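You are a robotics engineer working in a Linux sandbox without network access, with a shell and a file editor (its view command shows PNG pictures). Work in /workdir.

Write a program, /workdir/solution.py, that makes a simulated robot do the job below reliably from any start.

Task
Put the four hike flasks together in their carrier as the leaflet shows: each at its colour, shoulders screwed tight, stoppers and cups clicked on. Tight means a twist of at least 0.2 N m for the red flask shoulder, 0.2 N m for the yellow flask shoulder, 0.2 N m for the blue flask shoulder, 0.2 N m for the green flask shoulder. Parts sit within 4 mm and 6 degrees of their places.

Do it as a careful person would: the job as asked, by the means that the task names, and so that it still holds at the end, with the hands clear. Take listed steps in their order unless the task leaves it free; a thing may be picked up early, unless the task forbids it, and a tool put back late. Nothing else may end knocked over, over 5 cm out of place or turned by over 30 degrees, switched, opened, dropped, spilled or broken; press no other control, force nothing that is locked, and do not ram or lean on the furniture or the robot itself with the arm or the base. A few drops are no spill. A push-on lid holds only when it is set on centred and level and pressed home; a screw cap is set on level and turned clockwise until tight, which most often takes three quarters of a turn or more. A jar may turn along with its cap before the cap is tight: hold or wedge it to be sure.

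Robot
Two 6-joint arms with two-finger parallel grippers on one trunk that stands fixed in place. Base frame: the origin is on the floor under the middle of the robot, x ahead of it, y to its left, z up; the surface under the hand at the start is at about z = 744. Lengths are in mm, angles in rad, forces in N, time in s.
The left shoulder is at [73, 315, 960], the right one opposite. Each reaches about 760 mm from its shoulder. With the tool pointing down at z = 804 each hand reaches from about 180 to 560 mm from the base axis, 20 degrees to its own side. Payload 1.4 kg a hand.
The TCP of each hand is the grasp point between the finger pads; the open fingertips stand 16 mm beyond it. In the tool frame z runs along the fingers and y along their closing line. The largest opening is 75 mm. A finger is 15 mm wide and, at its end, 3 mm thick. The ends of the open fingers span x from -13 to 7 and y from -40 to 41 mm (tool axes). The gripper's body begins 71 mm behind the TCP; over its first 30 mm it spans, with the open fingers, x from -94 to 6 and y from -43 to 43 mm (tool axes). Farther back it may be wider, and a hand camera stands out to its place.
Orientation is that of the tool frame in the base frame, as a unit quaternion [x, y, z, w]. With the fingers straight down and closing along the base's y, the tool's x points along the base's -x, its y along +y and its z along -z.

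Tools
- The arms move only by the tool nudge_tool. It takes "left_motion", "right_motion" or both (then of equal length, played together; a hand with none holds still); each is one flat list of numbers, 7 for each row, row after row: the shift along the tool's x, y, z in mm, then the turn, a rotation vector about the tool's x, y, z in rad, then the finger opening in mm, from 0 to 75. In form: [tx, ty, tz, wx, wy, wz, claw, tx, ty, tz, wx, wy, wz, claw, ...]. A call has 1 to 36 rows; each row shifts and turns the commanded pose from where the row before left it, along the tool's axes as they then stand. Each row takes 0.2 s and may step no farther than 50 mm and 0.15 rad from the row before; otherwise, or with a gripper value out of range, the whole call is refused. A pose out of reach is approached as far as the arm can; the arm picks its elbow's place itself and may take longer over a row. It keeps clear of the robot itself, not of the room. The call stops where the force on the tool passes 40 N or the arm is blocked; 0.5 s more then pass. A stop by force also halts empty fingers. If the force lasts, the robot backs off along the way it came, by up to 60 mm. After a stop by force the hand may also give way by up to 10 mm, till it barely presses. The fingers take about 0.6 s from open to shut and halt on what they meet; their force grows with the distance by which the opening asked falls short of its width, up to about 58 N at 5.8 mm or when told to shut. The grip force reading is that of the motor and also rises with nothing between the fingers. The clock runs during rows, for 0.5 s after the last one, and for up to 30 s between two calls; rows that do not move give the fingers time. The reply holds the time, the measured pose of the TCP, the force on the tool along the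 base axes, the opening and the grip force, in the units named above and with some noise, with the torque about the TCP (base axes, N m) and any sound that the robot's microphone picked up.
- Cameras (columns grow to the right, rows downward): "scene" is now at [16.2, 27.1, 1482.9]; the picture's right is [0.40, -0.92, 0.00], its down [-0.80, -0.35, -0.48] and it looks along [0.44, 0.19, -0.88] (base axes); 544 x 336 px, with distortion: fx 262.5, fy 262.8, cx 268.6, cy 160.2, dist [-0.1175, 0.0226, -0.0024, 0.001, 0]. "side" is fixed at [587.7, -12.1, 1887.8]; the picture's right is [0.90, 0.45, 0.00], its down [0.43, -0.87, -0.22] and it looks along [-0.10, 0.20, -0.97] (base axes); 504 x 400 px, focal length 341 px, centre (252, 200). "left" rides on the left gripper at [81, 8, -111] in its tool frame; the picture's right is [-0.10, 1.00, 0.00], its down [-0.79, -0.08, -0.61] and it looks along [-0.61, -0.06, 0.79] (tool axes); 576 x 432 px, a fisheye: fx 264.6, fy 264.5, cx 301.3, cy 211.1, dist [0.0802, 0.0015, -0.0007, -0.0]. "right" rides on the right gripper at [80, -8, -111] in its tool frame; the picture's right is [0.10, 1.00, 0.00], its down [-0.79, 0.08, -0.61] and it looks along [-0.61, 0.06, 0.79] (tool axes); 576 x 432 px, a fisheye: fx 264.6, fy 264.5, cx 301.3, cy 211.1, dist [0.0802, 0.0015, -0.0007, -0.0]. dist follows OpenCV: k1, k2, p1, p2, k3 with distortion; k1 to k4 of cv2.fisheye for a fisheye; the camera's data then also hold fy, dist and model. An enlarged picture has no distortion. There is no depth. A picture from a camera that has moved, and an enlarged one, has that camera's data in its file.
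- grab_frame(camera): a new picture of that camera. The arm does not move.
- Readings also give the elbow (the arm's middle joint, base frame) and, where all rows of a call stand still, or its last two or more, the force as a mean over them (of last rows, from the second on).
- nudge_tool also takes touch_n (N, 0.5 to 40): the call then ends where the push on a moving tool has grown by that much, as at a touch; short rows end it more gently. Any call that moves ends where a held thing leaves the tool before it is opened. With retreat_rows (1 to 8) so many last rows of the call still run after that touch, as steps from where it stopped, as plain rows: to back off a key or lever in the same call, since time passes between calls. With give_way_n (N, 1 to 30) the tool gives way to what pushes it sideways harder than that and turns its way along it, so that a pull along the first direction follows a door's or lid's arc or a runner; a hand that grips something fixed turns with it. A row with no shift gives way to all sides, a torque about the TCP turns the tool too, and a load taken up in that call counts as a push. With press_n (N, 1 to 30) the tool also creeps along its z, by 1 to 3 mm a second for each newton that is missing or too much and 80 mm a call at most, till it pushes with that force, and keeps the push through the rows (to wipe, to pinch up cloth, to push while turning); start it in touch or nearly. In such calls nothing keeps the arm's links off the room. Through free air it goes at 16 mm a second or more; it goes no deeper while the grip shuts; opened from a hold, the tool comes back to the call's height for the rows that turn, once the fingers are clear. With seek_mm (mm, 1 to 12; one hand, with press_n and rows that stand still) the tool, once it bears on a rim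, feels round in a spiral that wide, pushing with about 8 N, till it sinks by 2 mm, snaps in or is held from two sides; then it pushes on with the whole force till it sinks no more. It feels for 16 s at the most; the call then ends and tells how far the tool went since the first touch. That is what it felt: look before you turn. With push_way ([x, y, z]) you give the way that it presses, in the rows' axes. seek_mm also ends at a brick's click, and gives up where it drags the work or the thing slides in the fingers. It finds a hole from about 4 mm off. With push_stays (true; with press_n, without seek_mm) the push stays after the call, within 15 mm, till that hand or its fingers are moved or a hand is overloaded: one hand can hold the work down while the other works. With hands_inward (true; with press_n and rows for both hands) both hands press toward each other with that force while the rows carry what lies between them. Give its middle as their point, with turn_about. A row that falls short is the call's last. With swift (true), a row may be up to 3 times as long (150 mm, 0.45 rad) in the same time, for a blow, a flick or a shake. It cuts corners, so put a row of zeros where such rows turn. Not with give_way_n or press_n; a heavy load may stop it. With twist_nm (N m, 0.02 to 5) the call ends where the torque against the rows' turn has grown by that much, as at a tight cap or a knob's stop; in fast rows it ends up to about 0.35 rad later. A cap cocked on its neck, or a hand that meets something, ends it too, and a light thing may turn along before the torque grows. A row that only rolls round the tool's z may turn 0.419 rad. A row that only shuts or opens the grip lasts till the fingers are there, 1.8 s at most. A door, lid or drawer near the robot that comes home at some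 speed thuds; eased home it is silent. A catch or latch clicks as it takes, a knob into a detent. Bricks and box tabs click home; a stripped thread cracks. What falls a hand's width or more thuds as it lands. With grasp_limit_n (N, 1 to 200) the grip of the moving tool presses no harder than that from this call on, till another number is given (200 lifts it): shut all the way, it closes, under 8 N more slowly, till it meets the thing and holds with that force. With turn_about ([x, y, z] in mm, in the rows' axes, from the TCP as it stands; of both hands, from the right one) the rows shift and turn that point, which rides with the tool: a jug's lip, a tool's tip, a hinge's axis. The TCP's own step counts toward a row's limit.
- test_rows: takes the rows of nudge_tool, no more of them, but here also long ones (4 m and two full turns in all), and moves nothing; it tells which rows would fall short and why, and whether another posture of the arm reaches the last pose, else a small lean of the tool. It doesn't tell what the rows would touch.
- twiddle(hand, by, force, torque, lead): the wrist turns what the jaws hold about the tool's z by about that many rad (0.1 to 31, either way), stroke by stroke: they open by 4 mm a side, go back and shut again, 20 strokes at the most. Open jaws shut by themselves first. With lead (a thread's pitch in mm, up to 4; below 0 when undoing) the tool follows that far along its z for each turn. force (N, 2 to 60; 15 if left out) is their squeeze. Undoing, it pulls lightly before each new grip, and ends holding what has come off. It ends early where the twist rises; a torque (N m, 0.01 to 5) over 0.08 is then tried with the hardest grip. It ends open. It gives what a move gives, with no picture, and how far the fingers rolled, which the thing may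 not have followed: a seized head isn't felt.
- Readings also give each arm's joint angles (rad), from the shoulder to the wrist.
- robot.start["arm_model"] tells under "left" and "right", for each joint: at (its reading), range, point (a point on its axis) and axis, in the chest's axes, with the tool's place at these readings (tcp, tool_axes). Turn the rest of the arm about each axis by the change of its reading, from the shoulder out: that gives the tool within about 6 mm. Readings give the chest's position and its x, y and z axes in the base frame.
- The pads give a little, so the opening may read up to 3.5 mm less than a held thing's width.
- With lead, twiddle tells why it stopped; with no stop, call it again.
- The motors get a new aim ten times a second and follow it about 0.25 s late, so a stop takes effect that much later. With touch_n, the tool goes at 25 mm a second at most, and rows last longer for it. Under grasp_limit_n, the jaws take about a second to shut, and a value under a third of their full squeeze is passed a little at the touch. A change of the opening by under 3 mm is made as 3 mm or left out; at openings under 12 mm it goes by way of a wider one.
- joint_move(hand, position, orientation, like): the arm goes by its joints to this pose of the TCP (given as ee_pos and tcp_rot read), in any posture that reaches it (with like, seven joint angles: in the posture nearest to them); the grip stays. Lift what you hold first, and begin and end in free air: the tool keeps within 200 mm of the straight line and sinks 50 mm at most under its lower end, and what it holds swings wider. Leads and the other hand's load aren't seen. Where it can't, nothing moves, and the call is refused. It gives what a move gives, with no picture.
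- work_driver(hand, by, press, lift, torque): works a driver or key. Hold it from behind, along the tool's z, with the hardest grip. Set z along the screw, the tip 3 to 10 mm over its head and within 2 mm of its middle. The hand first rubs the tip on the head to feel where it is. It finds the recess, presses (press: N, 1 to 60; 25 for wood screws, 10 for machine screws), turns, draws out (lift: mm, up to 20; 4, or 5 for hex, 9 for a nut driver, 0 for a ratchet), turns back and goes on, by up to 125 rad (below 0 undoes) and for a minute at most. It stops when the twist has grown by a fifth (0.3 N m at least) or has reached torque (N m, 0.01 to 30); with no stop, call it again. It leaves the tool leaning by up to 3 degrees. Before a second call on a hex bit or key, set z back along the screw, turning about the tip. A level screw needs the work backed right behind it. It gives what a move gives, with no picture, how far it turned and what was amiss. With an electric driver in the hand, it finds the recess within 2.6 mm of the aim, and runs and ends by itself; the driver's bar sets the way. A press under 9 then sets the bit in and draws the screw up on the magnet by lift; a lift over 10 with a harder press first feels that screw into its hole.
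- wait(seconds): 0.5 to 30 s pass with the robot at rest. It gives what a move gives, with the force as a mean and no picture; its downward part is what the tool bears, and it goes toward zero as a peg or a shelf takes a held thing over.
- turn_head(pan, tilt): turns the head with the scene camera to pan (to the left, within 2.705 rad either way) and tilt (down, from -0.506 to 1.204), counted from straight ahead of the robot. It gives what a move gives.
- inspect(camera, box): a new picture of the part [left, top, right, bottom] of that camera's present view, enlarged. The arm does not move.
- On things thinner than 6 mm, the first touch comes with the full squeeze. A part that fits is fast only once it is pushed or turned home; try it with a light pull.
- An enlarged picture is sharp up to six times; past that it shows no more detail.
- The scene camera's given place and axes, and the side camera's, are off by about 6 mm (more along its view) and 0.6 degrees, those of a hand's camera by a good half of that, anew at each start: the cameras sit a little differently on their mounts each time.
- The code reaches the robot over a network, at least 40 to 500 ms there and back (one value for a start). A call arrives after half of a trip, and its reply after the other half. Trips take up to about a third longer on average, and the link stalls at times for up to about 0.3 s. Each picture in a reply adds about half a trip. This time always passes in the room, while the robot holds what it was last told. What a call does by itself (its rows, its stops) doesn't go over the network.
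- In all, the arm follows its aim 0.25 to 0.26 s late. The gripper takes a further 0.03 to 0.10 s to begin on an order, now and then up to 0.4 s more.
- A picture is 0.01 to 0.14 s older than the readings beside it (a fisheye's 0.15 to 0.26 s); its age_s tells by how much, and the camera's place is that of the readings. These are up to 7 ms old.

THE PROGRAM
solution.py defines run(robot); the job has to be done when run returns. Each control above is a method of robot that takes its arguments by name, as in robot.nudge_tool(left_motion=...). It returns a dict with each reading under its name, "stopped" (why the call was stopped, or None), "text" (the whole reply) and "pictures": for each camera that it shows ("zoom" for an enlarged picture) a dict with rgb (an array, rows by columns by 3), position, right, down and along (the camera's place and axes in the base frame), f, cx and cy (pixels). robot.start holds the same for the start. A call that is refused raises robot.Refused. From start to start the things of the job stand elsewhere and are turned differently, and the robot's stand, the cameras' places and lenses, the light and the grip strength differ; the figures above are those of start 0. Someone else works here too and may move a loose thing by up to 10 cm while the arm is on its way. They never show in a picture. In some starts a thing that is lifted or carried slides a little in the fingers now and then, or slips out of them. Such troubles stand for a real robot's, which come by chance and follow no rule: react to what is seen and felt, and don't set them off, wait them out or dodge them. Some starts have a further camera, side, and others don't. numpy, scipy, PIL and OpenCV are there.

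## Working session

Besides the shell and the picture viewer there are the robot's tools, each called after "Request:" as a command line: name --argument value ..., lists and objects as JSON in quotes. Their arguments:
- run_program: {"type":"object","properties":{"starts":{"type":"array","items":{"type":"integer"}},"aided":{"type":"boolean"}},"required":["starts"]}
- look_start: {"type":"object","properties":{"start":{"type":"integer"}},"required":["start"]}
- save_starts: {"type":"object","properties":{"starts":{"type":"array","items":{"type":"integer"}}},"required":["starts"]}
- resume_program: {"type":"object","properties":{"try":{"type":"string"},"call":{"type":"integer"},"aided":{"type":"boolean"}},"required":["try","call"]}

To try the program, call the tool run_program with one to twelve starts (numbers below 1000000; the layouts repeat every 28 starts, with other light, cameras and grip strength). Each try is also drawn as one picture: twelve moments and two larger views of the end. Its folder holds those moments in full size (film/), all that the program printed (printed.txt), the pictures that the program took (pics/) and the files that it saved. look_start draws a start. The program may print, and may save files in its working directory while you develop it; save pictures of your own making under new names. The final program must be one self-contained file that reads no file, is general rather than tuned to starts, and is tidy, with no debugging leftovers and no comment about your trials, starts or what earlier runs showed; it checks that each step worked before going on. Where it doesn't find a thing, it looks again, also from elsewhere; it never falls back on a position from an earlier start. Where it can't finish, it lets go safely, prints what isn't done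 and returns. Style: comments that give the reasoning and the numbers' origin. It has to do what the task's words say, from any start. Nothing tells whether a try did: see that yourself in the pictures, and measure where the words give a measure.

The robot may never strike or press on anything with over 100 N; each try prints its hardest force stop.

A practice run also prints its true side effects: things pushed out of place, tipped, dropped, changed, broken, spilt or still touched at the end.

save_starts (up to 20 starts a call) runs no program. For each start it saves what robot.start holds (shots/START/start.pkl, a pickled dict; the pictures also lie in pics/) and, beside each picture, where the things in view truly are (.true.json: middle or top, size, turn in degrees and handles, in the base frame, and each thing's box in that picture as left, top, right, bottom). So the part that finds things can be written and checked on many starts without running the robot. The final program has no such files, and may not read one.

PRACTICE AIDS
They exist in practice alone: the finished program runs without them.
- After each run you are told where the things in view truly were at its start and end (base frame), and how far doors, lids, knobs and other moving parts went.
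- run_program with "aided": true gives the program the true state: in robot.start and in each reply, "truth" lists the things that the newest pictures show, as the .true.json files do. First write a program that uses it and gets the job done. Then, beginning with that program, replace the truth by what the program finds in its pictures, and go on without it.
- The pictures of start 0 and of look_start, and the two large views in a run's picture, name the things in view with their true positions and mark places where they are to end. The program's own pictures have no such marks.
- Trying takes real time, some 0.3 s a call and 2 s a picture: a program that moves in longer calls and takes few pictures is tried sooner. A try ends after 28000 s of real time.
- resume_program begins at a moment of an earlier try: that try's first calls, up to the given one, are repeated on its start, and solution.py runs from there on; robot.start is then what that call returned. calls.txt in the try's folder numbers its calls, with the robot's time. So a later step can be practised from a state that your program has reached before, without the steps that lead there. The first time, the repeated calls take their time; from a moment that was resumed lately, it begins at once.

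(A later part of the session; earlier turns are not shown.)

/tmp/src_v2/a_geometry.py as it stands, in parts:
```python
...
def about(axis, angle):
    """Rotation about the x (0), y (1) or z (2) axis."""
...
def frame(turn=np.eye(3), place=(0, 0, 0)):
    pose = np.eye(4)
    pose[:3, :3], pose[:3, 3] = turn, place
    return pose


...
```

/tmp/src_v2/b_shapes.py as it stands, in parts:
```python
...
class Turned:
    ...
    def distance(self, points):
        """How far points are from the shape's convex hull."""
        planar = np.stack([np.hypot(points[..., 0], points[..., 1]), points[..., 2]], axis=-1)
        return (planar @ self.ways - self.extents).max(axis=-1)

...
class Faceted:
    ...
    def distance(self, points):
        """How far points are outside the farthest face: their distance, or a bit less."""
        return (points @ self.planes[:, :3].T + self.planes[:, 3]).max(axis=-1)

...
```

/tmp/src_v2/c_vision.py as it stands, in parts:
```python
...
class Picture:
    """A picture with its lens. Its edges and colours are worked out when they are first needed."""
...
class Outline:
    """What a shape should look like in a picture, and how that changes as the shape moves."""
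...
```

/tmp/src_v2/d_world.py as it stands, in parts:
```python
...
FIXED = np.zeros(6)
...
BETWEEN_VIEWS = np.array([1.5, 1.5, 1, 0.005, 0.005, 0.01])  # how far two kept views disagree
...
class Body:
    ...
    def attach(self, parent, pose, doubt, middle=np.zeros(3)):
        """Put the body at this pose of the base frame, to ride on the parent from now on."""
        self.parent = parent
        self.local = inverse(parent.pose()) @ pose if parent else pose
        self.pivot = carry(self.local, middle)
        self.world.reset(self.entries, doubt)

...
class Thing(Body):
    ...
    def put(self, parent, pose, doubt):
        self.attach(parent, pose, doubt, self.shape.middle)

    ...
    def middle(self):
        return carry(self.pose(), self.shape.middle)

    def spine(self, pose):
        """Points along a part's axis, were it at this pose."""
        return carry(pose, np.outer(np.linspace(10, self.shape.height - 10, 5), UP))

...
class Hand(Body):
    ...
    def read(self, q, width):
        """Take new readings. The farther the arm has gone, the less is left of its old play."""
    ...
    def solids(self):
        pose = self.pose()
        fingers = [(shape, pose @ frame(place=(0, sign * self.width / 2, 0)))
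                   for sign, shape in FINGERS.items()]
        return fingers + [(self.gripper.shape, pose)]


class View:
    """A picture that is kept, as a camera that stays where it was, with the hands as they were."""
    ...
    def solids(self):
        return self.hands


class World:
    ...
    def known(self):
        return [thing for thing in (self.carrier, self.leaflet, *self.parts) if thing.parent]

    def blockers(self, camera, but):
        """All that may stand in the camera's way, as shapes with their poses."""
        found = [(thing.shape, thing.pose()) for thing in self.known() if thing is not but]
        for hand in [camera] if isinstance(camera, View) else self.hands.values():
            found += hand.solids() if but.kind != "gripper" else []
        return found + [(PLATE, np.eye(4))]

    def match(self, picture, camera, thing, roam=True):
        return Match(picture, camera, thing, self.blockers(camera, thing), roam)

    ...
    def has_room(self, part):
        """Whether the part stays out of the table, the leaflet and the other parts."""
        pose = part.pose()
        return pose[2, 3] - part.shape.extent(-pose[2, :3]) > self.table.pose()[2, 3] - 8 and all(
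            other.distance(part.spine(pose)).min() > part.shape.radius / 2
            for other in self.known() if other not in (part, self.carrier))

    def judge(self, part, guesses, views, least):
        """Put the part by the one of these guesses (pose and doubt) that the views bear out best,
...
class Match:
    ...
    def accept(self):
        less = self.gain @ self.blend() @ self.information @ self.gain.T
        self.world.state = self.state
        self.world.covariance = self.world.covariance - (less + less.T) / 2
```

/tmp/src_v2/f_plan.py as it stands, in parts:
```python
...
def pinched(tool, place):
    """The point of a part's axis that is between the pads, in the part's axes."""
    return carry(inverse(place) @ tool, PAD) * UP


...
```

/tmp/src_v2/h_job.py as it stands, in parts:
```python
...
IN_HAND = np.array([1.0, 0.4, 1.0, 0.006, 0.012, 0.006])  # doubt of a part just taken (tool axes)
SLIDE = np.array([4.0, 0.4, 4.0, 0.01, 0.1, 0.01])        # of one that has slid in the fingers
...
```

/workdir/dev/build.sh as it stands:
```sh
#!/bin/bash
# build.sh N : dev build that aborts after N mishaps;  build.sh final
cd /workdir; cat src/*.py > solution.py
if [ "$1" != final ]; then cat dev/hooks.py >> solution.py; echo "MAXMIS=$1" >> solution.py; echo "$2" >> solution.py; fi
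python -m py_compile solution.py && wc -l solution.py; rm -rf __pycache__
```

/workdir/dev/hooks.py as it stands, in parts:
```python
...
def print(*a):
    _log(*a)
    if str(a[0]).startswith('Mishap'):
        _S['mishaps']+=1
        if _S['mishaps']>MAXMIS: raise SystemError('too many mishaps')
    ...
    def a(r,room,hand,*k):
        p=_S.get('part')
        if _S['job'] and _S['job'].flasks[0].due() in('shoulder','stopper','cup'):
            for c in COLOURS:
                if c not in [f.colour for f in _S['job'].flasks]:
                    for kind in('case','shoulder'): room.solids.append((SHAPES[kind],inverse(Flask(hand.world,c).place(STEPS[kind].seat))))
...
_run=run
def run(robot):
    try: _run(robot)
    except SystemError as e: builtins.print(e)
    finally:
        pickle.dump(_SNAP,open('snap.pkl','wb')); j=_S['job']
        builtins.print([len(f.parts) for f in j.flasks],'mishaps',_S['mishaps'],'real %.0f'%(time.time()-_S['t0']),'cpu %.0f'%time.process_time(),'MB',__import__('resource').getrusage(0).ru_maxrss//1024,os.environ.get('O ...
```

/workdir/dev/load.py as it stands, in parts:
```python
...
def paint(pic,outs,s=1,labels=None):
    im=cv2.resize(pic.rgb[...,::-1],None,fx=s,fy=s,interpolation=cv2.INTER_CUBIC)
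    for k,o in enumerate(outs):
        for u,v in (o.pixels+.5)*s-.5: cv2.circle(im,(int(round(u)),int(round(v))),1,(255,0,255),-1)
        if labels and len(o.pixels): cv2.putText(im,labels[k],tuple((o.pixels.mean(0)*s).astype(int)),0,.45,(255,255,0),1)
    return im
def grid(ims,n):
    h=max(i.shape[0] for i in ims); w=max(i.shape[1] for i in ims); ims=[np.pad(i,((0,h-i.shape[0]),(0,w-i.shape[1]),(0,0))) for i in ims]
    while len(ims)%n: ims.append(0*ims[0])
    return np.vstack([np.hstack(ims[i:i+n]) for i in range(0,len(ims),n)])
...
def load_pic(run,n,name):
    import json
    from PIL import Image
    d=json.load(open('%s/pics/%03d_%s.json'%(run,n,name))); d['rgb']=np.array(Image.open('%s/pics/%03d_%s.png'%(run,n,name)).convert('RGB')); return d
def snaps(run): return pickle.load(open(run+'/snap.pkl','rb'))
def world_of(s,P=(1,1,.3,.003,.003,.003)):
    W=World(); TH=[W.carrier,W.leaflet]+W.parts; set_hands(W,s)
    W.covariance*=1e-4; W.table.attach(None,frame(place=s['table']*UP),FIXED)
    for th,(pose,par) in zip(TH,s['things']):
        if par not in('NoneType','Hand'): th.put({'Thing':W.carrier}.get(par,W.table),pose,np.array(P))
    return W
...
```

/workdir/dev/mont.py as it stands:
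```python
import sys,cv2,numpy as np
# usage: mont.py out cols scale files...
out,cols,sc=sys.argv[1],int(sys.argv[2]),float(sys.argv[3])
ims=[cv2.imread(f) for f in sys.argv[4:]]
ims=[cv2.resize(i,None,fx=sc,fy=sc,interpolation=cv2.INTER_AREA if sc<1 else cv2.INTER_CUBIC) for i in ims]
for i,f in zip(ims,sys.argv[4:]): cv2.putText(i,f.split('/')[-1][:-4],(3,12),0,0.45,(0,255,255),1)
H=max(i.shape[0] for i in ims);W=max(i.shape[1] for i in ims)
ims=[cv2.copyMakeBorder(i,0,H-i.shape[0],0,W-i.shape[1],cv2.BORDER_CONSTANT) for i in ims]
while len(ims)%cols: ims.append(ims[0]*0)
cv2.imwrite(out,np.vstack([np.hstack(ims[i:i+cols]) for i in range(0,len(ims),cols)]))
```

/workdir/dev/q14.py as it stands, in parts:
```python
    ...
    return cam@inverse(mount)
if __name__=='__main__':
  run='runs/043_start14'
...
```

```bash
cd /workdir; R=runs/050_start22/pics; python dev/mont.py /tmp/m.png 4 0.55 $R/265_zoom.png $R/269_zoom.png $R/273_zoom.png $R/278_zoom.png $R/287_zoom.png $R/291_zoom.png $R/296_zoom.png $R/303_zoom.png $R/307_zoom.png $R/364_left.png $R/370_left.png $R/374_left.png $R/380_left.png $R/386_right.png $R/391_right.png $R/419_right.png; cat $R/296_zoom.json; ls $R | grep -E '^(36|37|38)' | tr '\n' ' '
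```

```text
{"position": [262.9, 260.1, 1076.0], "right": [0.1366, 0.9904, -0.0176], "down": [0.6714, -0.0795, 0.7368], "along": [0.7284, -0.1125, -0.6759], "f": 475.0, "cx": -116.3, "cy": 510.2, "age_s": 0.207}364_left.json 364_left.png 370_left.json 370_left.png 374_left.json 374_left.png 380_left.json 380_left.png 386_right.json 386_right.png 
```

View /tmp/m.png

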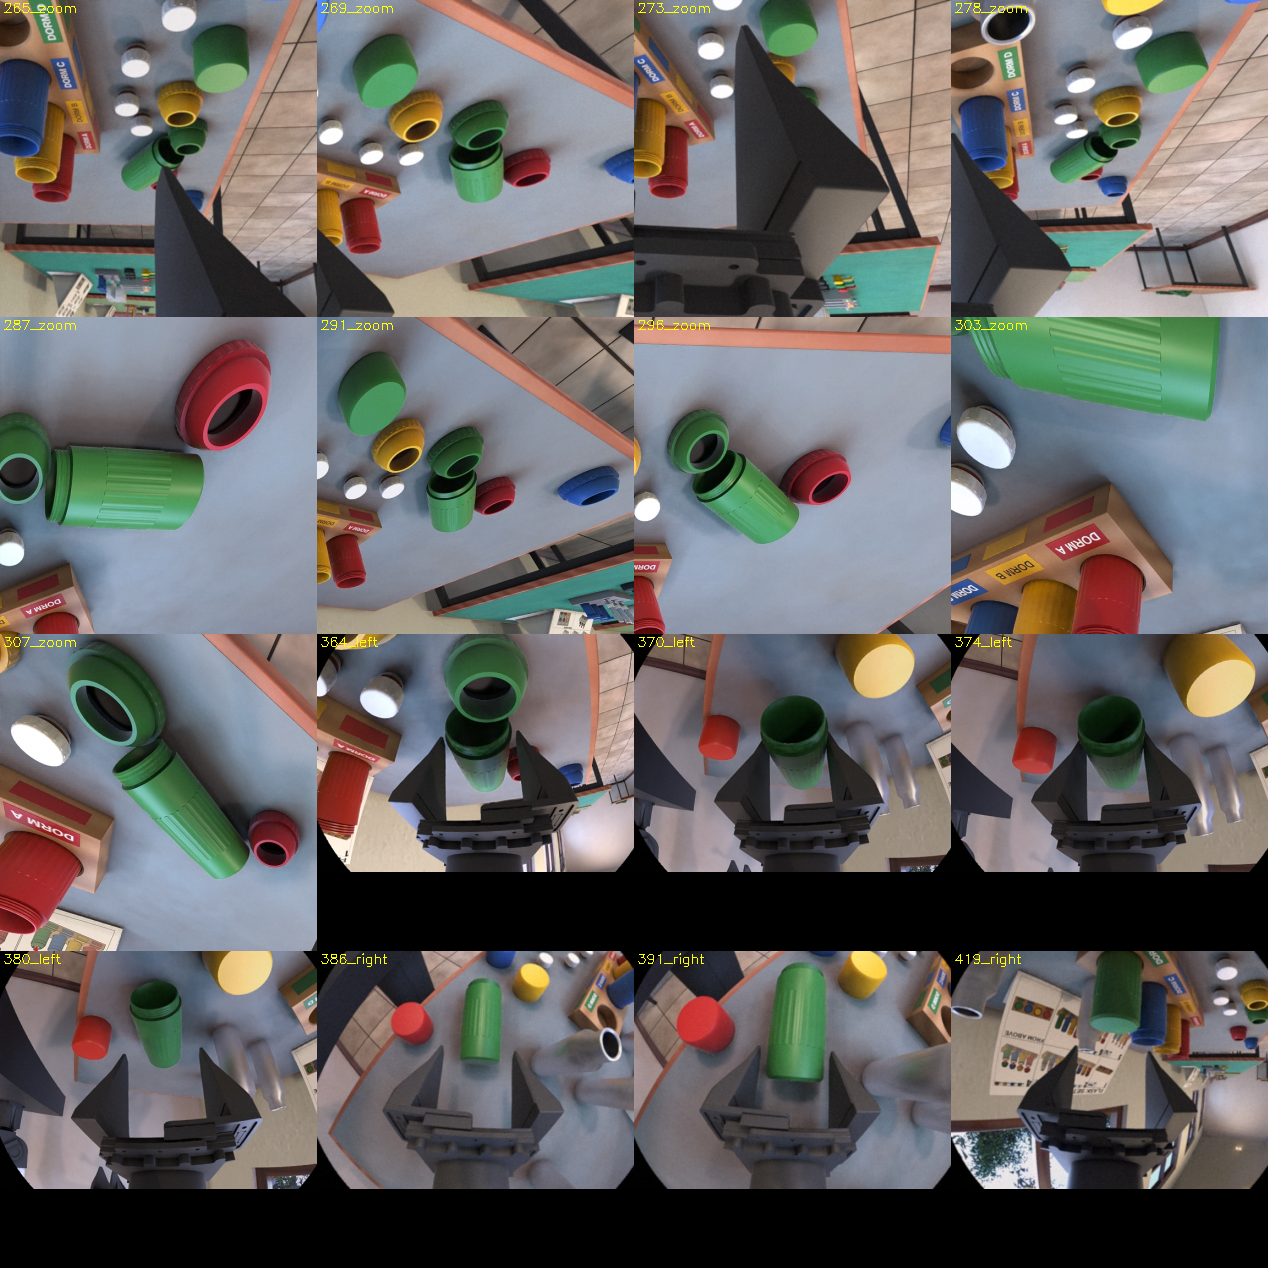

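```bash
cd /workdir; dev/build.sh 4 "upto('case')"; ls runs/*/close*.pkl | wc -l; ls dev
```

```text
2216 solution.py
89
a1.py
a2.py
a3.py
a4.py
a5.py
a6.py
build.sh
c1.py
cal.pkl
cal.py
cal2.py
collect.py
drp.sh
e1.py
e10.py
e2.py
e3.py
e4.py
e5.py
e6.py
e7.py
e8.py
e9.py
ed.py
exp2.py
exp_base.py
hooks.py
kin.py
kin0.py
l1.pkl
l10.pkl
l11.pkl
l12.pkl
l13.pkl
l2.pkl
l4.pkl
l5.pkl
l6.pkl
l7.pkl
l8.pkl
l9.pkl
load.py
mis.sh
mont.py
p1.py
p2.py
par.sh
q14.py
q16.py
s0.py
s1.py
s2.py
s3.py
s4.py
show.sh
t1.py
t2.py
t3.py
t4.py
t5.py
vis0.py
w1.pkl
w10.pkl
w11.pkl
w12.pkl
w13.pkl
w2.pkl
w4.pkl
w5.pkl
w6.pkl
w7.pkl
w8.pkl
w9.pkl
x1.py
yaw.py
```

Request:
run_program --starts '[22]' --aided true

```text
start 22: the program ran to its end; ended at 466 s after 186 calls; force stops 0; side effects: none; picture: runs/051_start22/film.png
truly, at the start (base frame, mm): flask carrier middle [543.0, 215.0, 760.0], turned -96.0 degrees; red flask case middle [577.0, 437.0, 803.0], turned -125.0 degrees; flask liner middle [653.0, 128.0, 813.0], turned 68.0 degrees; yellow flask case middle [564.0, 562.0, 803.0], turned -63.0 degrees; flask liner middle [581.0, -231.0, 813.0], turned -126.0 degrees; blue flask case middle [538.0, 749.0, 803.0], turned -108.0 degrees; flask liner middle [468.0, -61.0, 813.0], turned -164.0 degrees; green flask case middle [694.0, 666.0, 803.0], turned -8.0 degrees; flask liner middle [576.0, -56.0, 813.0], turned 76.0 degrees; red flask shoulder middle [423.0, 545.0, 760.0], turned -178.0 degrees; flask stopper middle [453.0, 372.0, 755.0], turned -105.0 degrees; red flask cup middle [251.0, -133.0, 764.0], turned 144.0 degrees; yellow flask shoulder middle [375.0, 301.0, 760.0], turned -96.0 degrees; flask stopper middle [445.0, 283.0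, 755.0], turned -81.0 degrees; yellow flask cup middle [371.0, 52.0, 764.0], turned -91.0 degrees; blue flask shoulder middle [371.0, 698.0, 760.0], turned -66.0 degrees
truly, at the end (base frame, mm): flask carrier middle [543.0, 216.0, 760.0], turned -96.0 degrees; red flask case middle [566.0, 335.0, 810.0], turned -133.0 degrees; flask liner middle [653.0, 128.0, 813.0], turned 68.0 degrees; yellow flask case middle [558.0, 254.0, 810.0], turned -53.0 degrees; flask liner middle [581.0, -231.0, 813.0], turned -126.0 degrees; blue flask case middle [548.0, 175.0, 810.0], turned -123.0 degrees; flask liner middle [468.0, -61.0, 813.0], turned -164.0 degrees; green flask case middle [540.0, 96.0, 810.0], turned -119.0 degrees; flask liner middle [576.0, -56.0, 813.0], turned 76.0 degrees; red flask shoulder middle [423.0, 545.0, 760.0], turned -178.0 degrees; flask stopper middle [453.0, 372.0, 755.0], turned -105.0 degrees; red flask cup middle [251.0, -133.0, 764.0], turned 144.0 degrees; yellow flask shoulder middle [375.0, 301.0, 760.0], turned -96.0 degrees; flask stopper middle [445.0, 283.0, 755.0], turned -81.0 degrees; yellow flask cup middle [371.0, 52.0, 764.0], turned -91.0 degrees; blue flask shoulder middle [371.0, 698.0, 760.0], turned -66.0 degrees
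enough
[1, 1, 1, 1] mishaps 0 real 394 cpu 51 MB 348 1 1 2
```

```bash
cd /workdir; ls runs/051_start22/state*; grep MOVE runs/051_start22/log.txt; cat dev/q16.py | head -40; grep -l "close.*pkl" dev/*.py
```

```text
runs/051_start22/state0049.pkl
runs/051_start22/state0079.pkl
runs/051_start22/state0104.pkl
runs/051_start22/state0132.pkl
runs/051_start22/state0159.pkl
49/113 MOVE red case -> red left tilt 0.5 cost 0.8 real 103
79/186 MOVE yellow case -> yellow left tilt 0.6 cost 1.6 real 161
104/248 MOVE blue case -> blue left tilt 0.8 cost 3.6 real 210
132/324 MOVE green case -> [545.  485.  740.3] left tilt 1.2 cost 7.3 real 282
159/395 MOVE green case -> green left tilt 0.5 cost 1.6 real 330
exec(open('dev/load.py').read())
run='runs/043_start16'
Z=sorted(int(os.path.basename(p).split('_')[0]) for p in glob.glob(run+'/pics/*_zoom.png'))
print(Z)
pic=Picture(stitch([load_pic(run,k,'zoom') for k in Z[-9:]]))
cv2.imwrite('/tmp/e16.png',pic.rgb[...,::-1]); print(pic.size)
for seed in range(4):
  W=World(); W.random=np.random.default_rng(seed); W.covariance*=1e-4; W.table.attach(None,frame(place=743*UP),FIXED)
  for s in W.hands: W.hands[s].q=PARKED[s]
  W.carrier.put(W.table,frame(about(2,np.radians(86.5)),(545,352,743)),np.r_[1,1,0,0,0,.003])
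  for f in [Flask(W,c) for c in COLOURS]:
    for k in STEPS:
        p=next(p for p in W.parts if p.kind==k and not p.parent and p.colour in (f.colour,'grey')); f.add(p)
  W.head.attach(None,pic.pose_read,HEAD_MOUNT)
  class R: world=W
  S=Sight(R); S.calibrated.add(W.head)
  M=S.review(pic,W.head)
  print(seed,[(str(t),round(m.score,2),round(m.outline.share,2),m.good) for t,m in M.items() if m.visible])
  if not seed: cv2.imwrite('/tmp/e16.png',paint(pic,[m.outline for m in M.values() if m.visible]))
dev/hooks.py
```

```bash
cd /workdir; python - <<'E'
import pickle
d=pickle.load(open('runs/051_start22/state0159.pkl','rb'))
d['A']=[(None,75.0,True,a[3]*0) for a in d['A']]
b=d['B'][7]; d['B'][7]=(None,b[1],b[2])
pickle.dump(d,open('/workdir/dev/st22.pkl','wb'))
E
dev/build.sh 4 "upto('case'); RESUME='/workdir/dev/st22.pkl'"
```

```text
2216 solution.py
```

Request:
resume_program --try "050_start22" --call 175 --aided true

```text
start 22: the program crashed; ended at 431 s after 1 calls; force stops 0; side effects: none; picture: runs/052_start22/film.png
truly, at the start (base frame, mm): flask carrier middle [543.0, 215.0, 760.0], turned -96.0 degrees; red flask case middle [577.0, 437.0, 803.0], turned -125.0 degrees; flask liner middle [653.0, 128.0, 813.0], turned 68.0 degrees; yellow flask case middle [564.0, 562.0, 803.0], turned -63.0 degrees; flask liner middle [581.0, -231.0, 813.0], turned -126.0 degrees; blue flask case middle [538.0, 749.0, 803.0], turned -108.0 degrees; flask liner middle [468.0, -61.0, 813.0], turned -164.0 degrees; green flask case middle [694.0, 666.0, 803.0], turned -8.0 degrees; flask liner middle [576.0, -56.0, 813.0], turned 76.0 degrees; red flask shoulder middle [423.0, 545.0, 760.0], turned -178.0 degrees; flask stopper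 middle [453.0, 372.0, 755.0], turned -105.0 degrees; red flask cup middle [251.0, -133.0, 764.0], turned 144.0 degrees; yellow flask shoulder middle [375.0, 301.0, 760.0], turned -96.0 degrees; flask stopper middle [445.0, 283.0, 755.0], turned -81.0 degrees; yellow flask cup middle [371.0, 52.0, 764.0], turned -91.0 degrees; blue flask shoulder middle [371.0, 698.0, 760.0], turned -66.0 degrees
truly, at the end (base frame, mm): flask carrier middle [543.0, 215.0, 760.0], turned -96.0 degrees; red flask case middle [564.0, 334.0, 810.0], turned -134.0 degrees; flask liner middle [653.0, 128.0, 813.0], turned 68.0 degrees; yellow flask case middle [556.0, 254.0, 810.0], turned -57.0 degrees; flask liner middle [581.0, -231.0, 813.0], turned -126.0 degrees; blue flask case middle [548.0, 174.0, 810.0], turned -127.0 degrees; flask liner middle [468.0, -61.0, 813.0], turned -164.0 degrees; green flask case middle [432.0, 461.0, 770.0], turned 143.0 degrees; flask liner middle [576.0, -56.0, 813.0], turned 76.0 degrees; red flask shoulder middle [421.0, 546.0, 760.0], turned -178.0 degrees; flask stopper middle [433.0, 342.0, 755.0], turned -113.0 degrees; red flask cup middle [251.0, -133.0, 764.0], turned 144.0 degrees; yellow flask shoulder middle [375.0, 301.0, 760.0], turned -96.0 degrees; flask stopper middle [445.0, 283.0, 755.0], turned -81.0 degrees; yellow flask cup middle [371.0, 52.0, 764.0], turned -91.0 degrees; blue flask shoulder middle [371.0, 698.0, 760.0], turned -66.0 degrees
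[1, 1, 1, 0] mishaps 1 real 273 cpu 0 MB 82 1 1 2
Traceback (most recent call last):
  File "solution.py", line 2210, in run
    try: _run(robot)
         ~~~~^^^^^^^
  File "solution.py", line 2066, in run
    job.do()
    ~~~~~~^^
  File "solution.py", line 2058, in do
    if not self.attempt(functools.partial(self.fit_one, kind), 7):
           ~~~~~~~~~~~~^^^^^^^^^^^^^^^^^^^^^^^^^^^^^^^^^^^^^^^^^^
  File "solution.py", line 1998, in attempt
    action(earlier)
    ~~~~~~^^^^^^^^^
  File "solution.py", line 2097, in g
    r=f(*a,**k)
  File "solution.py", line 2040, in fit_one
    self.sight.find_lost(self.seats)
    ~~~~~~~~~~~~~~~~~~~~^^^^^^^^^^^^
  File "solution.py", line 1590, in find_lost
    picture = self.overview(pan)
  File "solution.py", line 1506, in overview
    size = np.tile(self.rig.robot.start["pictures"]["scene"]["rgb"].shape[1::-1], 2)
                   ~~~~~~~~~~~~~~~~~~~~~~~~~~~~~~~~^^^^^^^^^
KeyError: 'scene'
```

Request:
resume_program --try "050_start22" --call 176 --aided true

```text
start 22: the program crashed; ended at 432 s after 1 calls; force stops 0; side effects: none; picture: runs/053_start22/film.png
truly, at the start (base frame, mm): flask carrier middle [543.0, 215.0, 760.0], turned -96.0 degrees; red flask case middle [577.0, 437.0, 803.0], turned -125.0 degrees; flask liner middle [653.0, 128.0, 813.0], turned 68.0 degrees; yellow flask case middle [564.0, 562.0, 803.0], turned -63.0 degrees; flask liner middle [581.0, -231.0, 813.0], turned -126.0 degrees; blue flask case middle [538.0, 749.0, 803.0], turned -108.0 degrees; flask liner middle [468.0, -61.0, 813.0], turned -164.0 degrees; green flask case middle [694.0, 666.0, 803.0], turned -8.0 degrees; flask liner middle [576.0, -56.0, 813.0], turned 76.0 degrees; red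 flask shoulder middle [423.0, 545.0, 760.0], turned -178.0 degrees; flask stopper middle [453.0, 372.0, 755.0], turned -105.0 degrees; red flask cup middle [251.0, -133.0, 764.0], turned 144.0 degrees; yellow flask shoulder middle [375.0, 301.0, 760.0], turned -96.0 degrees; flask stopper middle [445.0, 283.0, 755.0], turned -81.0 degrees; yellow flask cup middle [371.0, 52.0, 764.0], turned -91.0 degrees; blue flask shoulder middle [371.0, 698.0, 760.0], turned -66.0 degrees
truly, at the end (base frame, mm): flask carrier middle [543.0, 215.0, 760.0], turned -96.0 degrees; red flask case middle [564.0, 334.0, 810.0], turned -134.0 degrees; flask liner middle [653.0, 128.0, 813.0], turned 68.0 degrees; yellow flask case middle [556.0, 254.0, 810.0], turned -57.0 degrees; flask liner middle [581.0, -231.0, 813.0], turned -126.0 degrees; blue flask case middle [548.0, 174.0, 810.0], turned -127.0 degrees; flask liner middle [468.0, -61.0, 813.0], turned -164.0 degrees; green flask case middle [432.0, 461.0, 770.0], turned 143.0 degrees; flask liner middle [576.0, -56.0, 813.0], turned 76.0 degrees; red flask shoulder middle [421.0, 546.0, 760.0], turned -178.0 degrees; flask stopper middle [433.0, 342.0, 755.0], turned -113.0 degrees; red flask cup middle [251.0, -133.0, 764.0], turned 144.0 degrees; yellow flask shoulder middle [375.0, 301.0, 760.0], turned -96.0 degrees; flask stopper middle [445.0, 283.0, 755.0], turned -81.0 degrees; yellow flask cup middle [371.0, 52.0, 764.0], turned -91.0 degrees; blue flask shoulder middle [371.0, 698.0, 760.0], turned -66.0 degrees
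[1, 1, 1, 0] mishaps 1 real 4 cpu 0 MB 82 1 1 2
Traceback (most recent call last):
  File "solution.py", line 2210, in run
    try: _run(robot)
         ~~~~^^^^^^^
  File "solution.py", line 2066, in run
    job.do()
    ~~~~~~^^
  File "solution.py", line 2058, in do
    if not self.attempt(functools.partial(self.fit_one, kind), 7):
           ~~~~~~~~~~~~^^^^^^^^^^^^^^^^^^^^^^^^^^^^^^^^^^^^^^^^^^
  File "solution.py", line 1998, in attempt
    action(earlier)
    ~~~~~~^^^^^^^^^
  File "solution.py", line 2097, in g
    r=f(*a,**k)
  File "solution.py", line 2040, in fit_one
    self.sight.find_lost(self.seats)
    ~~~~~~~~~~~~~~~~~~~~^^^^^^^^^^^^
  File "solution.py", line 1590, in find_lost
    picture = self.overview(pan)
  File "solution.py", line 1506, in overview
    size = np.tile(self.rig.robot.start["pictures"]["scene"]["rgb"].shape[1::-1], 2)
                   ~~~~~~~~~~~~~~~~~~~~~~~~~~~~~~~~^^^^^^^^^
KeyError: 'scene'
```

```bash
cd /workdir; grep -v "settle" runs/053_start22/log.txt | cut -c1-200 | grep -vE "look [0-9]+/[0-9]+ *$" | head -70; ls runs/053_start22/close*
```

```text
159/431 Mishap: none of the parts that are due can be found and reached.ls: cannot access 'runs/053_start22/close*': No such file or directory
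```

```bash
cd /workdir; python - <<'E'
s=open('dev/hooks.py').read()
s=s.replace("""def run(robot):
    try: _run(robot)""","""def run(robot):
    if 'scene' not in robot.start['pictures']: robot.start['pictures'].update(robot.grab_frame(camera='scene')['pictures'])
    try: _run(robot)""")
open('dev/hooks.py','w').write(s)
E
dev/build.sh 4 "upto('case'); RESUME='/workdir/dev/st22.pkl'"
```

```text
2217 solution.py
```

Request:
resume_program --try "050_start22" --call 176 --aided true

```text
start 22: the program crashed; ended at 863 s after 199 calls; force stops 0; side effects: none; picture: runs/054_start22/film.png
truly, at the start (base frame, mm): flask carrier middle [543.0, 215.0, 760.0], turned -96.0 degrees; red flask case middle [577.0, 437.0, 803.0], turned -125.0 degrees; flask liner middle [653.0, 128.0, 813.0], turned 68.0 degrees; yellow flask case middle [564.0, 562.0, 803.0], turned -63.0 degrees; flask liner middle [581.0, -231.0, 813.0], turned -126.0 degrees; blue flask case middle [538.0, 749.0, 803.0], turned -108.0 degrees; flask liner middle [468.0, -61.0, 813.0], turned -164.0 degrees; green flask case middle [694.0, 666.0, 803.0], turned -8.0 degrees; flask liner middle [576.0, -56.0, 813.0], turned 76.0 degrees; red flask shoulder middle [423.0, 545.0, 760.0], turned -178.0 degrees; flask stopper middle [453.0, 372.0, 755.0], turned -105.0 degrees; red flask cup middle [251.0, -133.0, 764.0], turned 144.0 degrees; yellow flask shoulder middle [375.0, 301.0, 760.0], turned -96.0 degrees; flask stopper middle [445.0, 283.0, 755.0], turned -81.0 degrees; yellow flask cup middle [371.0, 52.0, 764.0], turned -91.0 degrees; blue flask shoulder middle [371.0, 698.0, 760.0], turned -66.0 degrees
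truly, at the end (base frame, mm): flask carrier middle [543.0, 215.0, 760.0], turned -96.0 degrees; red flask case middle [564.0, 334.0, 810.0], turned -134.0 degrees; flask liner middle [653.0, 128.0, 813.0], turned 68.0 degrees; yellow flask case middle [556.0, 254.0, 810.0], turned -57.0 degrees; flask liner middle [581.0, -231.0, 813.0], turned -126.0 degrees; blue flask case middle [548.0, 174.0, 810.0], turned -127.0 degrees; flask liner middle [468.0, -61.0, 813.0], turned -164.0 degrees; green flask case middle [541.0, 95.0, 810.0], turned -118.0 degrees; flask liner middle [576.0, -56.0, 813.0], turned 76.0 degrees; red flask shoulder middle [421.0, 546.0, 760.0], turned -178.0 degrees; flask stopper middle [433.0, 342.0, 755.0], turned -113.0 degrees; red flask cup middle [251.0, -133.0, 764.0], turned 144.0 degrees; yellow flask shoulder middle [375.0, 301.0, 760.0], turned -96.0 degrees; flask stopper middle [445.0, 283.0, 755.0], turned -81.0 degrees; yellow flask cup middle [371.0, 52.0, 764.0], turned -91.0 degrees; blue flask shoulder middle [371.0, 698.0, 760.0], turned -66.0 degrees
[1, 1, 1, 1] mishaps 1 real 359 cpu 78 MB 783 1 1 2
Traceback (most recent call last):
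  File "solution.py", line 2211, in run
    try: _run(robot)
         ~~~~^^^^^^^
  File "solution.py", line 2066, in run
    job.do()
    ~~~~~~^^
  File "solution.py", line 2058, in do
    if not self.attempt(functools.partial(self.fit_one, kind), 7):
           ~~~~~~~~~~~~^^^^^^^^^^^^^^^^^^^^^^^^^^^^^^^^^^^^^^^^^^
  File "solution.py", line 1998, in attempt
    action(earlier)
    ~~~~~~^^^^^^^^^
  File "solution.py", line 2097, in g
    r=f(*a,**k)
  File "solution.py", line 2042, in fit_one
    move, flask = self.choose(pairs)
                  ~~~~~~~~~~~^^^^^^^
  File "solution.py", line 2097, in g
    r=f(*a,**k)
  File "solution.py", line 2022, in choose
    farthest = max((flask for _, flask in pairs),
ValueError: max() iterable argument is empty
```

```bash
cd /workdir; grep -v "settle" runs/054_start22/log.txt | cut -c1-200 | grep -vE "look [0-9]+/[0-9]+ *$" | head -70; ls runs/054_start22/close*
```

```text
159/431 Mishap: none of the parts that are due can be found and reached.
169/432   look 20/21 stopper:0.06GONE
181/458   look 16/17 red shoulder:0.23GONE
204/502   FREE 18 12 green case est[435. 475. 769.] err[ 3.  13.8 -0.8] tilt 94.7/90 4.73/90 3.19/95 0.59/115
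221/552   look 16/17 red shoulder:0.24GONE
250/597   FREE 27 9 green case est[428. 467. 769.] err[-3.6  5.9 -0.5] tilt 89.7/90 3.55/90 2.07/93 -0.12/90
250/597   FREE 24 12 stopper est[431. 347. 755.] err[-1.8  5.3 -0.2] tilt 3.6/0 5.42/4 2.68/47 -0.14/90
295/696   FREE 44 8 stopper est[431. 348. 755.] err[-2.5  6.4 -0.5] tilt 0.4/0 5.41/0 -0.11/70 -0.13/70
295/696 MOVE green case -> [425. 110. 740.] left tilt 0.7 cost 7.0 real 232
298/709   look 9/10 green case est[430. 468. 769.] err[-2.5  6.5 -0.6] tilt 89.7/90
302/720   look 8/8 green case est[426. 464. 769.] err[-5.6  2.6 -1.1] tilt 89.2/90
304/726   closed 59.2 pad in part [ 0.6  0.  98.9] green case est[425. 465. 769.] err[-5.9  3.7 -1.1] tilt 89.2/90
309/740   look 16/16 green case:0.85 green case est[428. 104. 835.] err[-1.   7.4  3.1] tilt 1.4/3
312/746   look 15/15 green case:0.86 green case est[426. 109. 809.] err[-0.6  7.7  3. ] tilt 0.2/3
318/764   look 15/15 green case:0.88 green case est[425. 109. 814.] err[-0.7  7.7  2.2] tilt 0.4/3
321/772   look 15/15 green case:0.90 green case est[426. 109. 814.] err[-0.1  8.   1.4] tilt 0.1/3
322/776   lined case TRUE rel well [-115.4    8.4   -0.6] tilt 3
327/787   look 17/18 green case est[426. 105. 802.] err[-2.   5.3 -0.6] tilt 0.0/0
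327/787 DONE green case green case est[426. 105. 802.] err[-2.   5.3 -0.6] tilt 0.0/0
327/787 MOVE green case -> green left tilt 0.5 cost 1.5 real 303
330/796   look 10/12 green case est[426. 106. 802.] err[-1.7  6.1 -0.6] tilt 0.0/0
335/810   look 9/9 green case est[426. 106. 802.] err[-1.8  5.9 -0.6] tilt 0.0/0
336/813   closed 58.8 pad in part [ 2.  -0.7 99.2] green case est[426. 107. 802.] err[-1.5  6.8 -0.6] tilt 0.1/0
340/820   look 8/9 green case:0.89 green case est[537. 100. 881.] err[-0.8  6.4 -0.2] tilt 0.4/1
341/820   look 8/9 green case:0.89 green case est[537. 100. 881.] err[-0.9  6.4 -0.3] tilt 0.4/1
346/833   look 8/10 green case:0.88 green case est[540. 102. 855.] err[-1.9  6.4 -0.4] tilt 0.6/1
348/838   look 9/10 green case:0.88 green case est[537. 101. 851.] err[-1.6  6.1 -0.4] tilt 0.3/1
350/842   look 9/10 green case:0.89 green case est[539. 101. 852.] err[-1.8  6.2  0. ] tilt 0.1/0
350/842   lined case TRUE rel well [ 0.6  0.4 42.4] tilt 0
353/857   push 4 [ 0.9 -0.3] TRUE rel well [-0.4  1.4  0.4] tilt 1
353/857   inserted [ 0.9 -0.3] TRUE rel well [-0.4  1.4  0.4] tilt 1
357/863   look 10/11 green case est[539. 101. 810.] err[-1.6  6.4  0.4] tilt 0.0/0
357/863 DONE green case TRUE rel well [0.  0.  0.4] tilt 0
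runs/054_start22/close0250.pkl
runs/054_start22/close0295.pkl
```

```bash
cd /workdir; cat > dev/q22.py <<'E'
exec(open('dev/load.py').read())
def load_close(f):
    d=pickle.load(open(f,'rb')); W=world_of(d['snap']); part=W.parts[d['part']]
    sol=[s for h in W.hands.values() for s,_ in h.solids()]; V=[]
    for data,cast,eye,hands in d['views']:
        v=View.__new__(View); v.picture=Picture(data,cast); v.eye=eye; v.hands=list(zip(sol,hands)); V.append(v)
    return d,W,part,V
if __name__=='__main__':
    d,W,part,V=load_close('runs/054_start22/close0250.pkl')
    x,P=W.state,W.covariance
    for seed in range(2):
      for pose,doubt in d['guesses']:
        W.state,W.covariance=x.copy(),P.copy(); part.put(W.table,pose,doubt); E=[]
        for v in V:
            part.doubt(BETWEEN_VIEWS); m=W.match(v.picture,v,part); E.append(round(m.evidence,2))
            if m.good: m.accept()
            elif sum(E)<-.1: break
        if sum(E)>0 or doubt[2]>5: print(seed,doubt[2],pose[:3,2],part.middle(),round(sum(E),2),np.array(E),W.has_room(part))
E
python dev/q22.py
```

```text
0 15.0 [ 0.63  0.77 -0.08] [438.55 462.62 747.35] -0.15 [ 0.02 -0.17] False
0 15.0 [-0.63 -0.77  0.08] [428.43 465.75 769.96] 2.6 [0.25 0.12 0.25 0.21 0.51 0.45 0.   0.42 0.39] False
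0 15.0 [ 0.63  0.77 -0.08] [432.56 469.94 770.31] 1.56 [ 0.1  -0.09  0.22  0.2   0.44  0.39  0.    0.18  0.12] True
0 15.0 [-0.63 -0.77  0.08] [428.38 467.   769.47] 3.53 [0.24 0.55 0.56 0.45 0.49 0.45 0.   0.4  0.39] True
0 15.0 [ 0.63  0.77 -0.08] [433.06 469.18 770.74] 1.78 [0.07 0.19 0.23 0.19 0.44 0.39 0.   0.15 0.12] True
0 15.0 [-0.63 -0.77  0.08] [428.4  466.99 769.44] 3.54 [0.24 0.54 0.56 0.46 0.49 0.44 0.   0.42 0.39] True
0 8.0 [0. 0. 1.] [537.95  99.95 809.03] -0.44 [ 0.    0.    0.    0.    0.    0.    0.   -0.44] True
0 1.0 [-0.94 -0.34  0.  ] [428.4  466.87 769.47] 3.53 [0.24 0.56 0.56 0.45 0.49 0.44 0.   0.4  0.39] True
0 1.0 [-0.77 -0.64  0.  ] [428.41 466.94 769.45] 3.55 [0.24 0.56 0.56 0.46 0.49 0.44 0.   0.41 0.39] True
0 1.0 [-0.5  -0.87  0.  ] [428.4  466.85 769.48] 3.53 [0.24 0.56 0.56 0.46 0.49 0.44 0.   0.39 0.39] True
0 1.0 [0.77 0.64 0.  ] [432.55 468.37 771.09] 1.7 [0.04 0.19 0.23 0.19 0.39 0.39 0.   0.15 0.12] True
0 1.0 [0.5  0.87 0.  ] [432.36 468.97 770.9 ] 1.82 [0.04 0.19 0.23 0.19 0.39 0.39 0.   0.27 0.12] True
1 15.0 [ 0.63  0.77 -0.08] [437.41 467.13 754.74] -0.13 [ 0.04 -0.17] False
1 15.0 [-0.63 -0.77  0.08] [428.42 466.24 769.75] 2.95 [0.24 0.07 0.38 0.48 0.51 0.46 0.   0.42 0.39] False
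1 15.0 [ 0.63  0.77 -0.08] [435.1  473.49 770.58] 2.14 [0.   0.27 0.23 0.36 0.4  0.37 0.   0.23 0.28] True
1 15.0 [-0.63 -0.77  0.08] [428.42 466.2  769.76] 2.85 [0.24 0.01 0.38 0.48 0.49 0.45 0.   0.41 0.39] False
1 15.0 [ 0.63  0.77 -0.08] [442.48 459.93 742.79] -0.3 [ 0.11 -0.    0.01 -0.15 -0.27] False
1 15.0 [-0.63 -0.77  0.08] [428.4  467.31 769.31] 3.61 [0.25 0.56 0.57 0.46 0.49 0.45 0.   0.44 0.39] True
1 8.0 [0. 0. 1.] [537.95  99.95 809.03] -0.37 [ 0.    0.    0.    0.    0.    0.    0.   -0.37] True
1 1.0 [-1. -0.  0.] [428.41 466.9  769.47] 3.27 [-0.04  0.56  0.56  0.46  0.49  0.44  0.    0.41  0.39] True
1 1.0 [-0.94 -0.34  0.  ] [428.41 466.89 769.47] 3.54 [0.24 0.56 0.56 0.45 0.49 0.44 0.   0.41 0.39] True
1 1.0 [-0.77 -0.64  0.  ] [428.41 466.94 769.45] 3.54 [0.24 0.56 0.56 0.45 0.49 0.44 0.   0.41 0.39] True
1 1.0 [-0.5  -0.87  0.  ] [428.4  466.84 769.48] 3.54 [0.24 0.56 0.56 0.46 0.49 0.44 0.   0.4  0.39] True
1 1.0 [-0.17 -0.98  0.  ] [428.41 466.91 769.46] 3.55 [0.24 0.56 0.56 0.46 0.49 0.44 0.   0.41 0.39] True
1 1.0 [ 0.17 -0.98  0.  ] [428.41 466.93 769.45] 3.56 [0.24 0.56 0.56 0.46 0.49 0.43 0.   0.43 0.39] True
1 1.0 [0.94 0.34 0.  ] [435.05 473.92 770.45] 2.13 [-0.01  0.26  0.23  0.37  0.4   0.37  0.    0.24  0.27] True
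1 1.0 [0.77 0.64 0.  ] [432.58 468.57 771.03] 1.76 [0.08 0.19 0.23 0.19 0.41 0.39 0.   0.15 0.12] True
1 1.0 [0.5  0.87 0.  ] [433.23 468.82 771.31] 1.75 [0.04 0.19 0.23 0.19 0.39 0.39 0.   0.2  0.12] True
```

```bash
cd /workdir; cat > /tmp/q.py <<'E'
__name__='x'; exec(open('dev/q22.py').read())
d,W,part,V=load_close('runs/054_start22/close0250.pkl')
W.judge(part,d['guesses'],V,0); pose=part.pose()
for o in W.known():
    g=o.distance(part.spine(pose)).min()
    if g<60: print(o,o.middle(),g)
print([ (t['name'],t['centre']) for t in d['snap']['truth'] if 'shoulder' in t['name']])
ims=[]
for v in V[:6]:
    outs=[Outline(v.picture,v.eye,t.shape,t.pose(),W.blockers(v,t)) for t in W.known() if t.kind in('case','shoulder')]
    ims.append(paint(v.picture,outs,.7))
cv2.imwrite('/tmp/m.png',grid(ims,3))
E
python /tmp/q.py
```

```text
green case [428.41 466.94 769.45] -29.89999999999997
red shoulder [417.54 551.97 759.36] 32.20533023229434
green shoulder [364.93 398.96 759.36] 15.162732289059115
[('red flask shoulder', [421.0, 546.0, 760.0]), ('yellow flask shoulder', [375.0, 301.0, 760.0]), ('blue flask shoulder', [371.0, 698.0, 760.0])]
```

View /tmp/m.png

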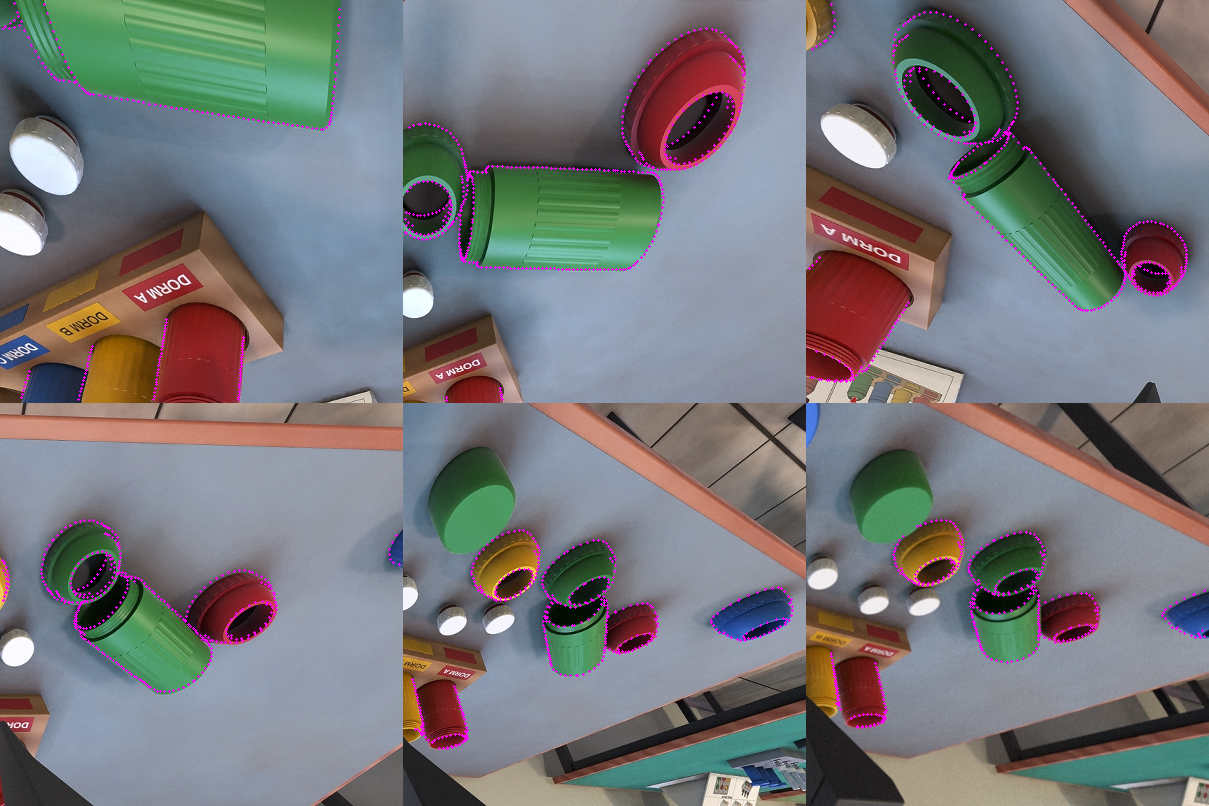

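```bash
cd /workdir; cat dev/ed.py; cat > /tmp/q.py <<'E'
exec(open('dev/load.py').read())
import collections
R=collections.defaultdict(list)
runs=[r for r in sorted(glob.glob('runs/04[0-9]_*'))+sorted(glob.glob('runs/03[6-9]_*')) if os.path.exists(r+'/snap.pkl') and len(glob.glob(r+'/pics/*.png'))>100]
runs=runs[int(sys.argv[1])::2]; t0=time.time()
for run in runs:
    if time.time()-t0>420: break
    S=snaps(run); P={side:[p for p in sorted(int(os.path.basename(p).split('_')[0]) for p in glob.glob(run+'/pics/*_%s.png'%side)) if p] for side in('left','right')}
    for side in P:
        SS=[s for s in S if s['side']==side]
        if len(SS)!=len(P[side]): continue
        for s,n in list(zip(SS,P[side]))[::3]:
            k=[i for i,(p,par) in enumerate(s['things']) if par=='Hand']
            if not k: continue
            W=world_of(s); h=W.hands[side]; part=([W.carrier,W.leaflet]+W.parts)[k[0]]; pose=s['things'][k[0]][0]
            h.camera.attach(h,s['cam'],FIXED); pic=Picture(dict(s['data'],rgb=load_pic(run,n,side)['rgb']))
            part.attach(h,pose,IN_HAND*.5,pinched(h.pose(),pose)); a=W.match(pic,h.camera,part)
            part.doubt(SLIDE); part.local=part.local@frame(about(0,np.pi),2*part.shape.middle); b=W.match(pic,h.camera,part)
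            R[part.kind].append((round(a.score,2),round(b.score,2),round(a.evidence,2),round(b.evidence,2),run,n))
for k,v in R.items():
    A=np.array([x[:4] for x in v]); print(k,len(v),'a',np.percentile(A[:,0],[0,5,50]),'b',np.percentile(A[:,1],[50,95,100]),'d',np.percentile(A[:,1]-A[:,0],[50,95,100]),max(v,key=lambda x:x[1]-x[0]))
E
python /tmp/q.py 0 > /tmp/o0 & python /tmp/q.py 1 > /tmp/o1; wait; cat /tmp/o0 /tmp/o1 | sed 's/np.float[0-9]*//g'
```

```text
import glob
def sub(a,b,n=1):
    hit=[f for f in sorted(glob.glob('/workdir/src/*.py')) if a in open(f).read()]
    assert len(hit)==1,(len(hit),a[:80]); s=open(hit[0]).read(); assert n==0 or s.count(a)==n,(s.count(a),a[:80]); open(hit[0],'w').write(s.replace(a,b))
def between(a,z,b):
    """replace from the start of a up to (not including) z"""
    hit=[f for f in sorted(glob.glob('/workdir/src/*.py')) if a in open(f).read()]
    assert len(hit)==1,(len(hit),a[:80]); s=open(hit[0]).read(); assert s.count(a)==1,a; i=s.index(a); j=s.index(z,i+len(a)) if z else len(s); open(hit[0],'w').write(s[:i]+b+s[j:])
case 54 a [0.71 0.77 0.86] b [0.71 0.84 0.92] d [-0.15 -0.01  0.08] ((0.81), (0.89), (0.29), (0.3), 'runs/038_start3', 1122)
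liner 56 a [0.65 0.7  0.8 ] b [0.61 0.8  0.89] d [-0.17 -0.07 -0.01] ((0.9), (0.89), (0.29), (0.19), 'runs/049_start72', 698)
shoulder 42 a [0.64 0.79 0.87] b [0.4  0.46 0.58] d [-0.47 -0.31 -0.26] ((0.64), (0.38), (0.26), (-0.17), 'runs/039_start2', 328)
stopper 38 a [0.6  0.67 0.73] b [0.45 0.55 0.61] d [-0.29 -0.18 -0.07] ((0.68), (0.61), (-0.12), (0.2), 'runs/049_start72', 1530)
cup 30 a [0.78 0.8  0.89] b [0.6  0.75 0.78] d [-0.29 -0.15 -0.09] ((0.87), (0.78), (0.38), (0.27), 'runs/049_start44', 1132)
case 55 a [0.19 0.67 0.87] b [0.71 0.84 0.86] d [-0.17  0.12  0.43] ((0.19), (0.62), (-0.31), (0.12), 'runs/040_start66', 298)
liner 90 a [0.56 0.68 0.8 ] b [0.6  0.78 0.82] d [-0.19 -0.06 -0.03] ((0.82), (0.79), (0.18), (0.17), 'runs/041_start61', 311)
shoulder 47 a [0.75 0.76 0.88] b [0.41 0.48 0.52] d [-0.46 -0.37 -0.27] ((0.76), (0.49), (0.5), (-0.1), 'runs/039_start1', 493)
stopper 42 a [0.64 0.68 0.75] b [0.47 0.57 0.58] d [-0.29 -0.17 -0.14] ((0.68), (0.54), (-0.17), (0.07), 'runs/041_start58', 864)
cup 29 a [0.73 0.8  0.88] b [0.65 0.86 0.92] d [-0.21 -0.02  0.19] ((0.73), (0.92), (0.26), (0.41), 'runs/049_start42', 1639)
```

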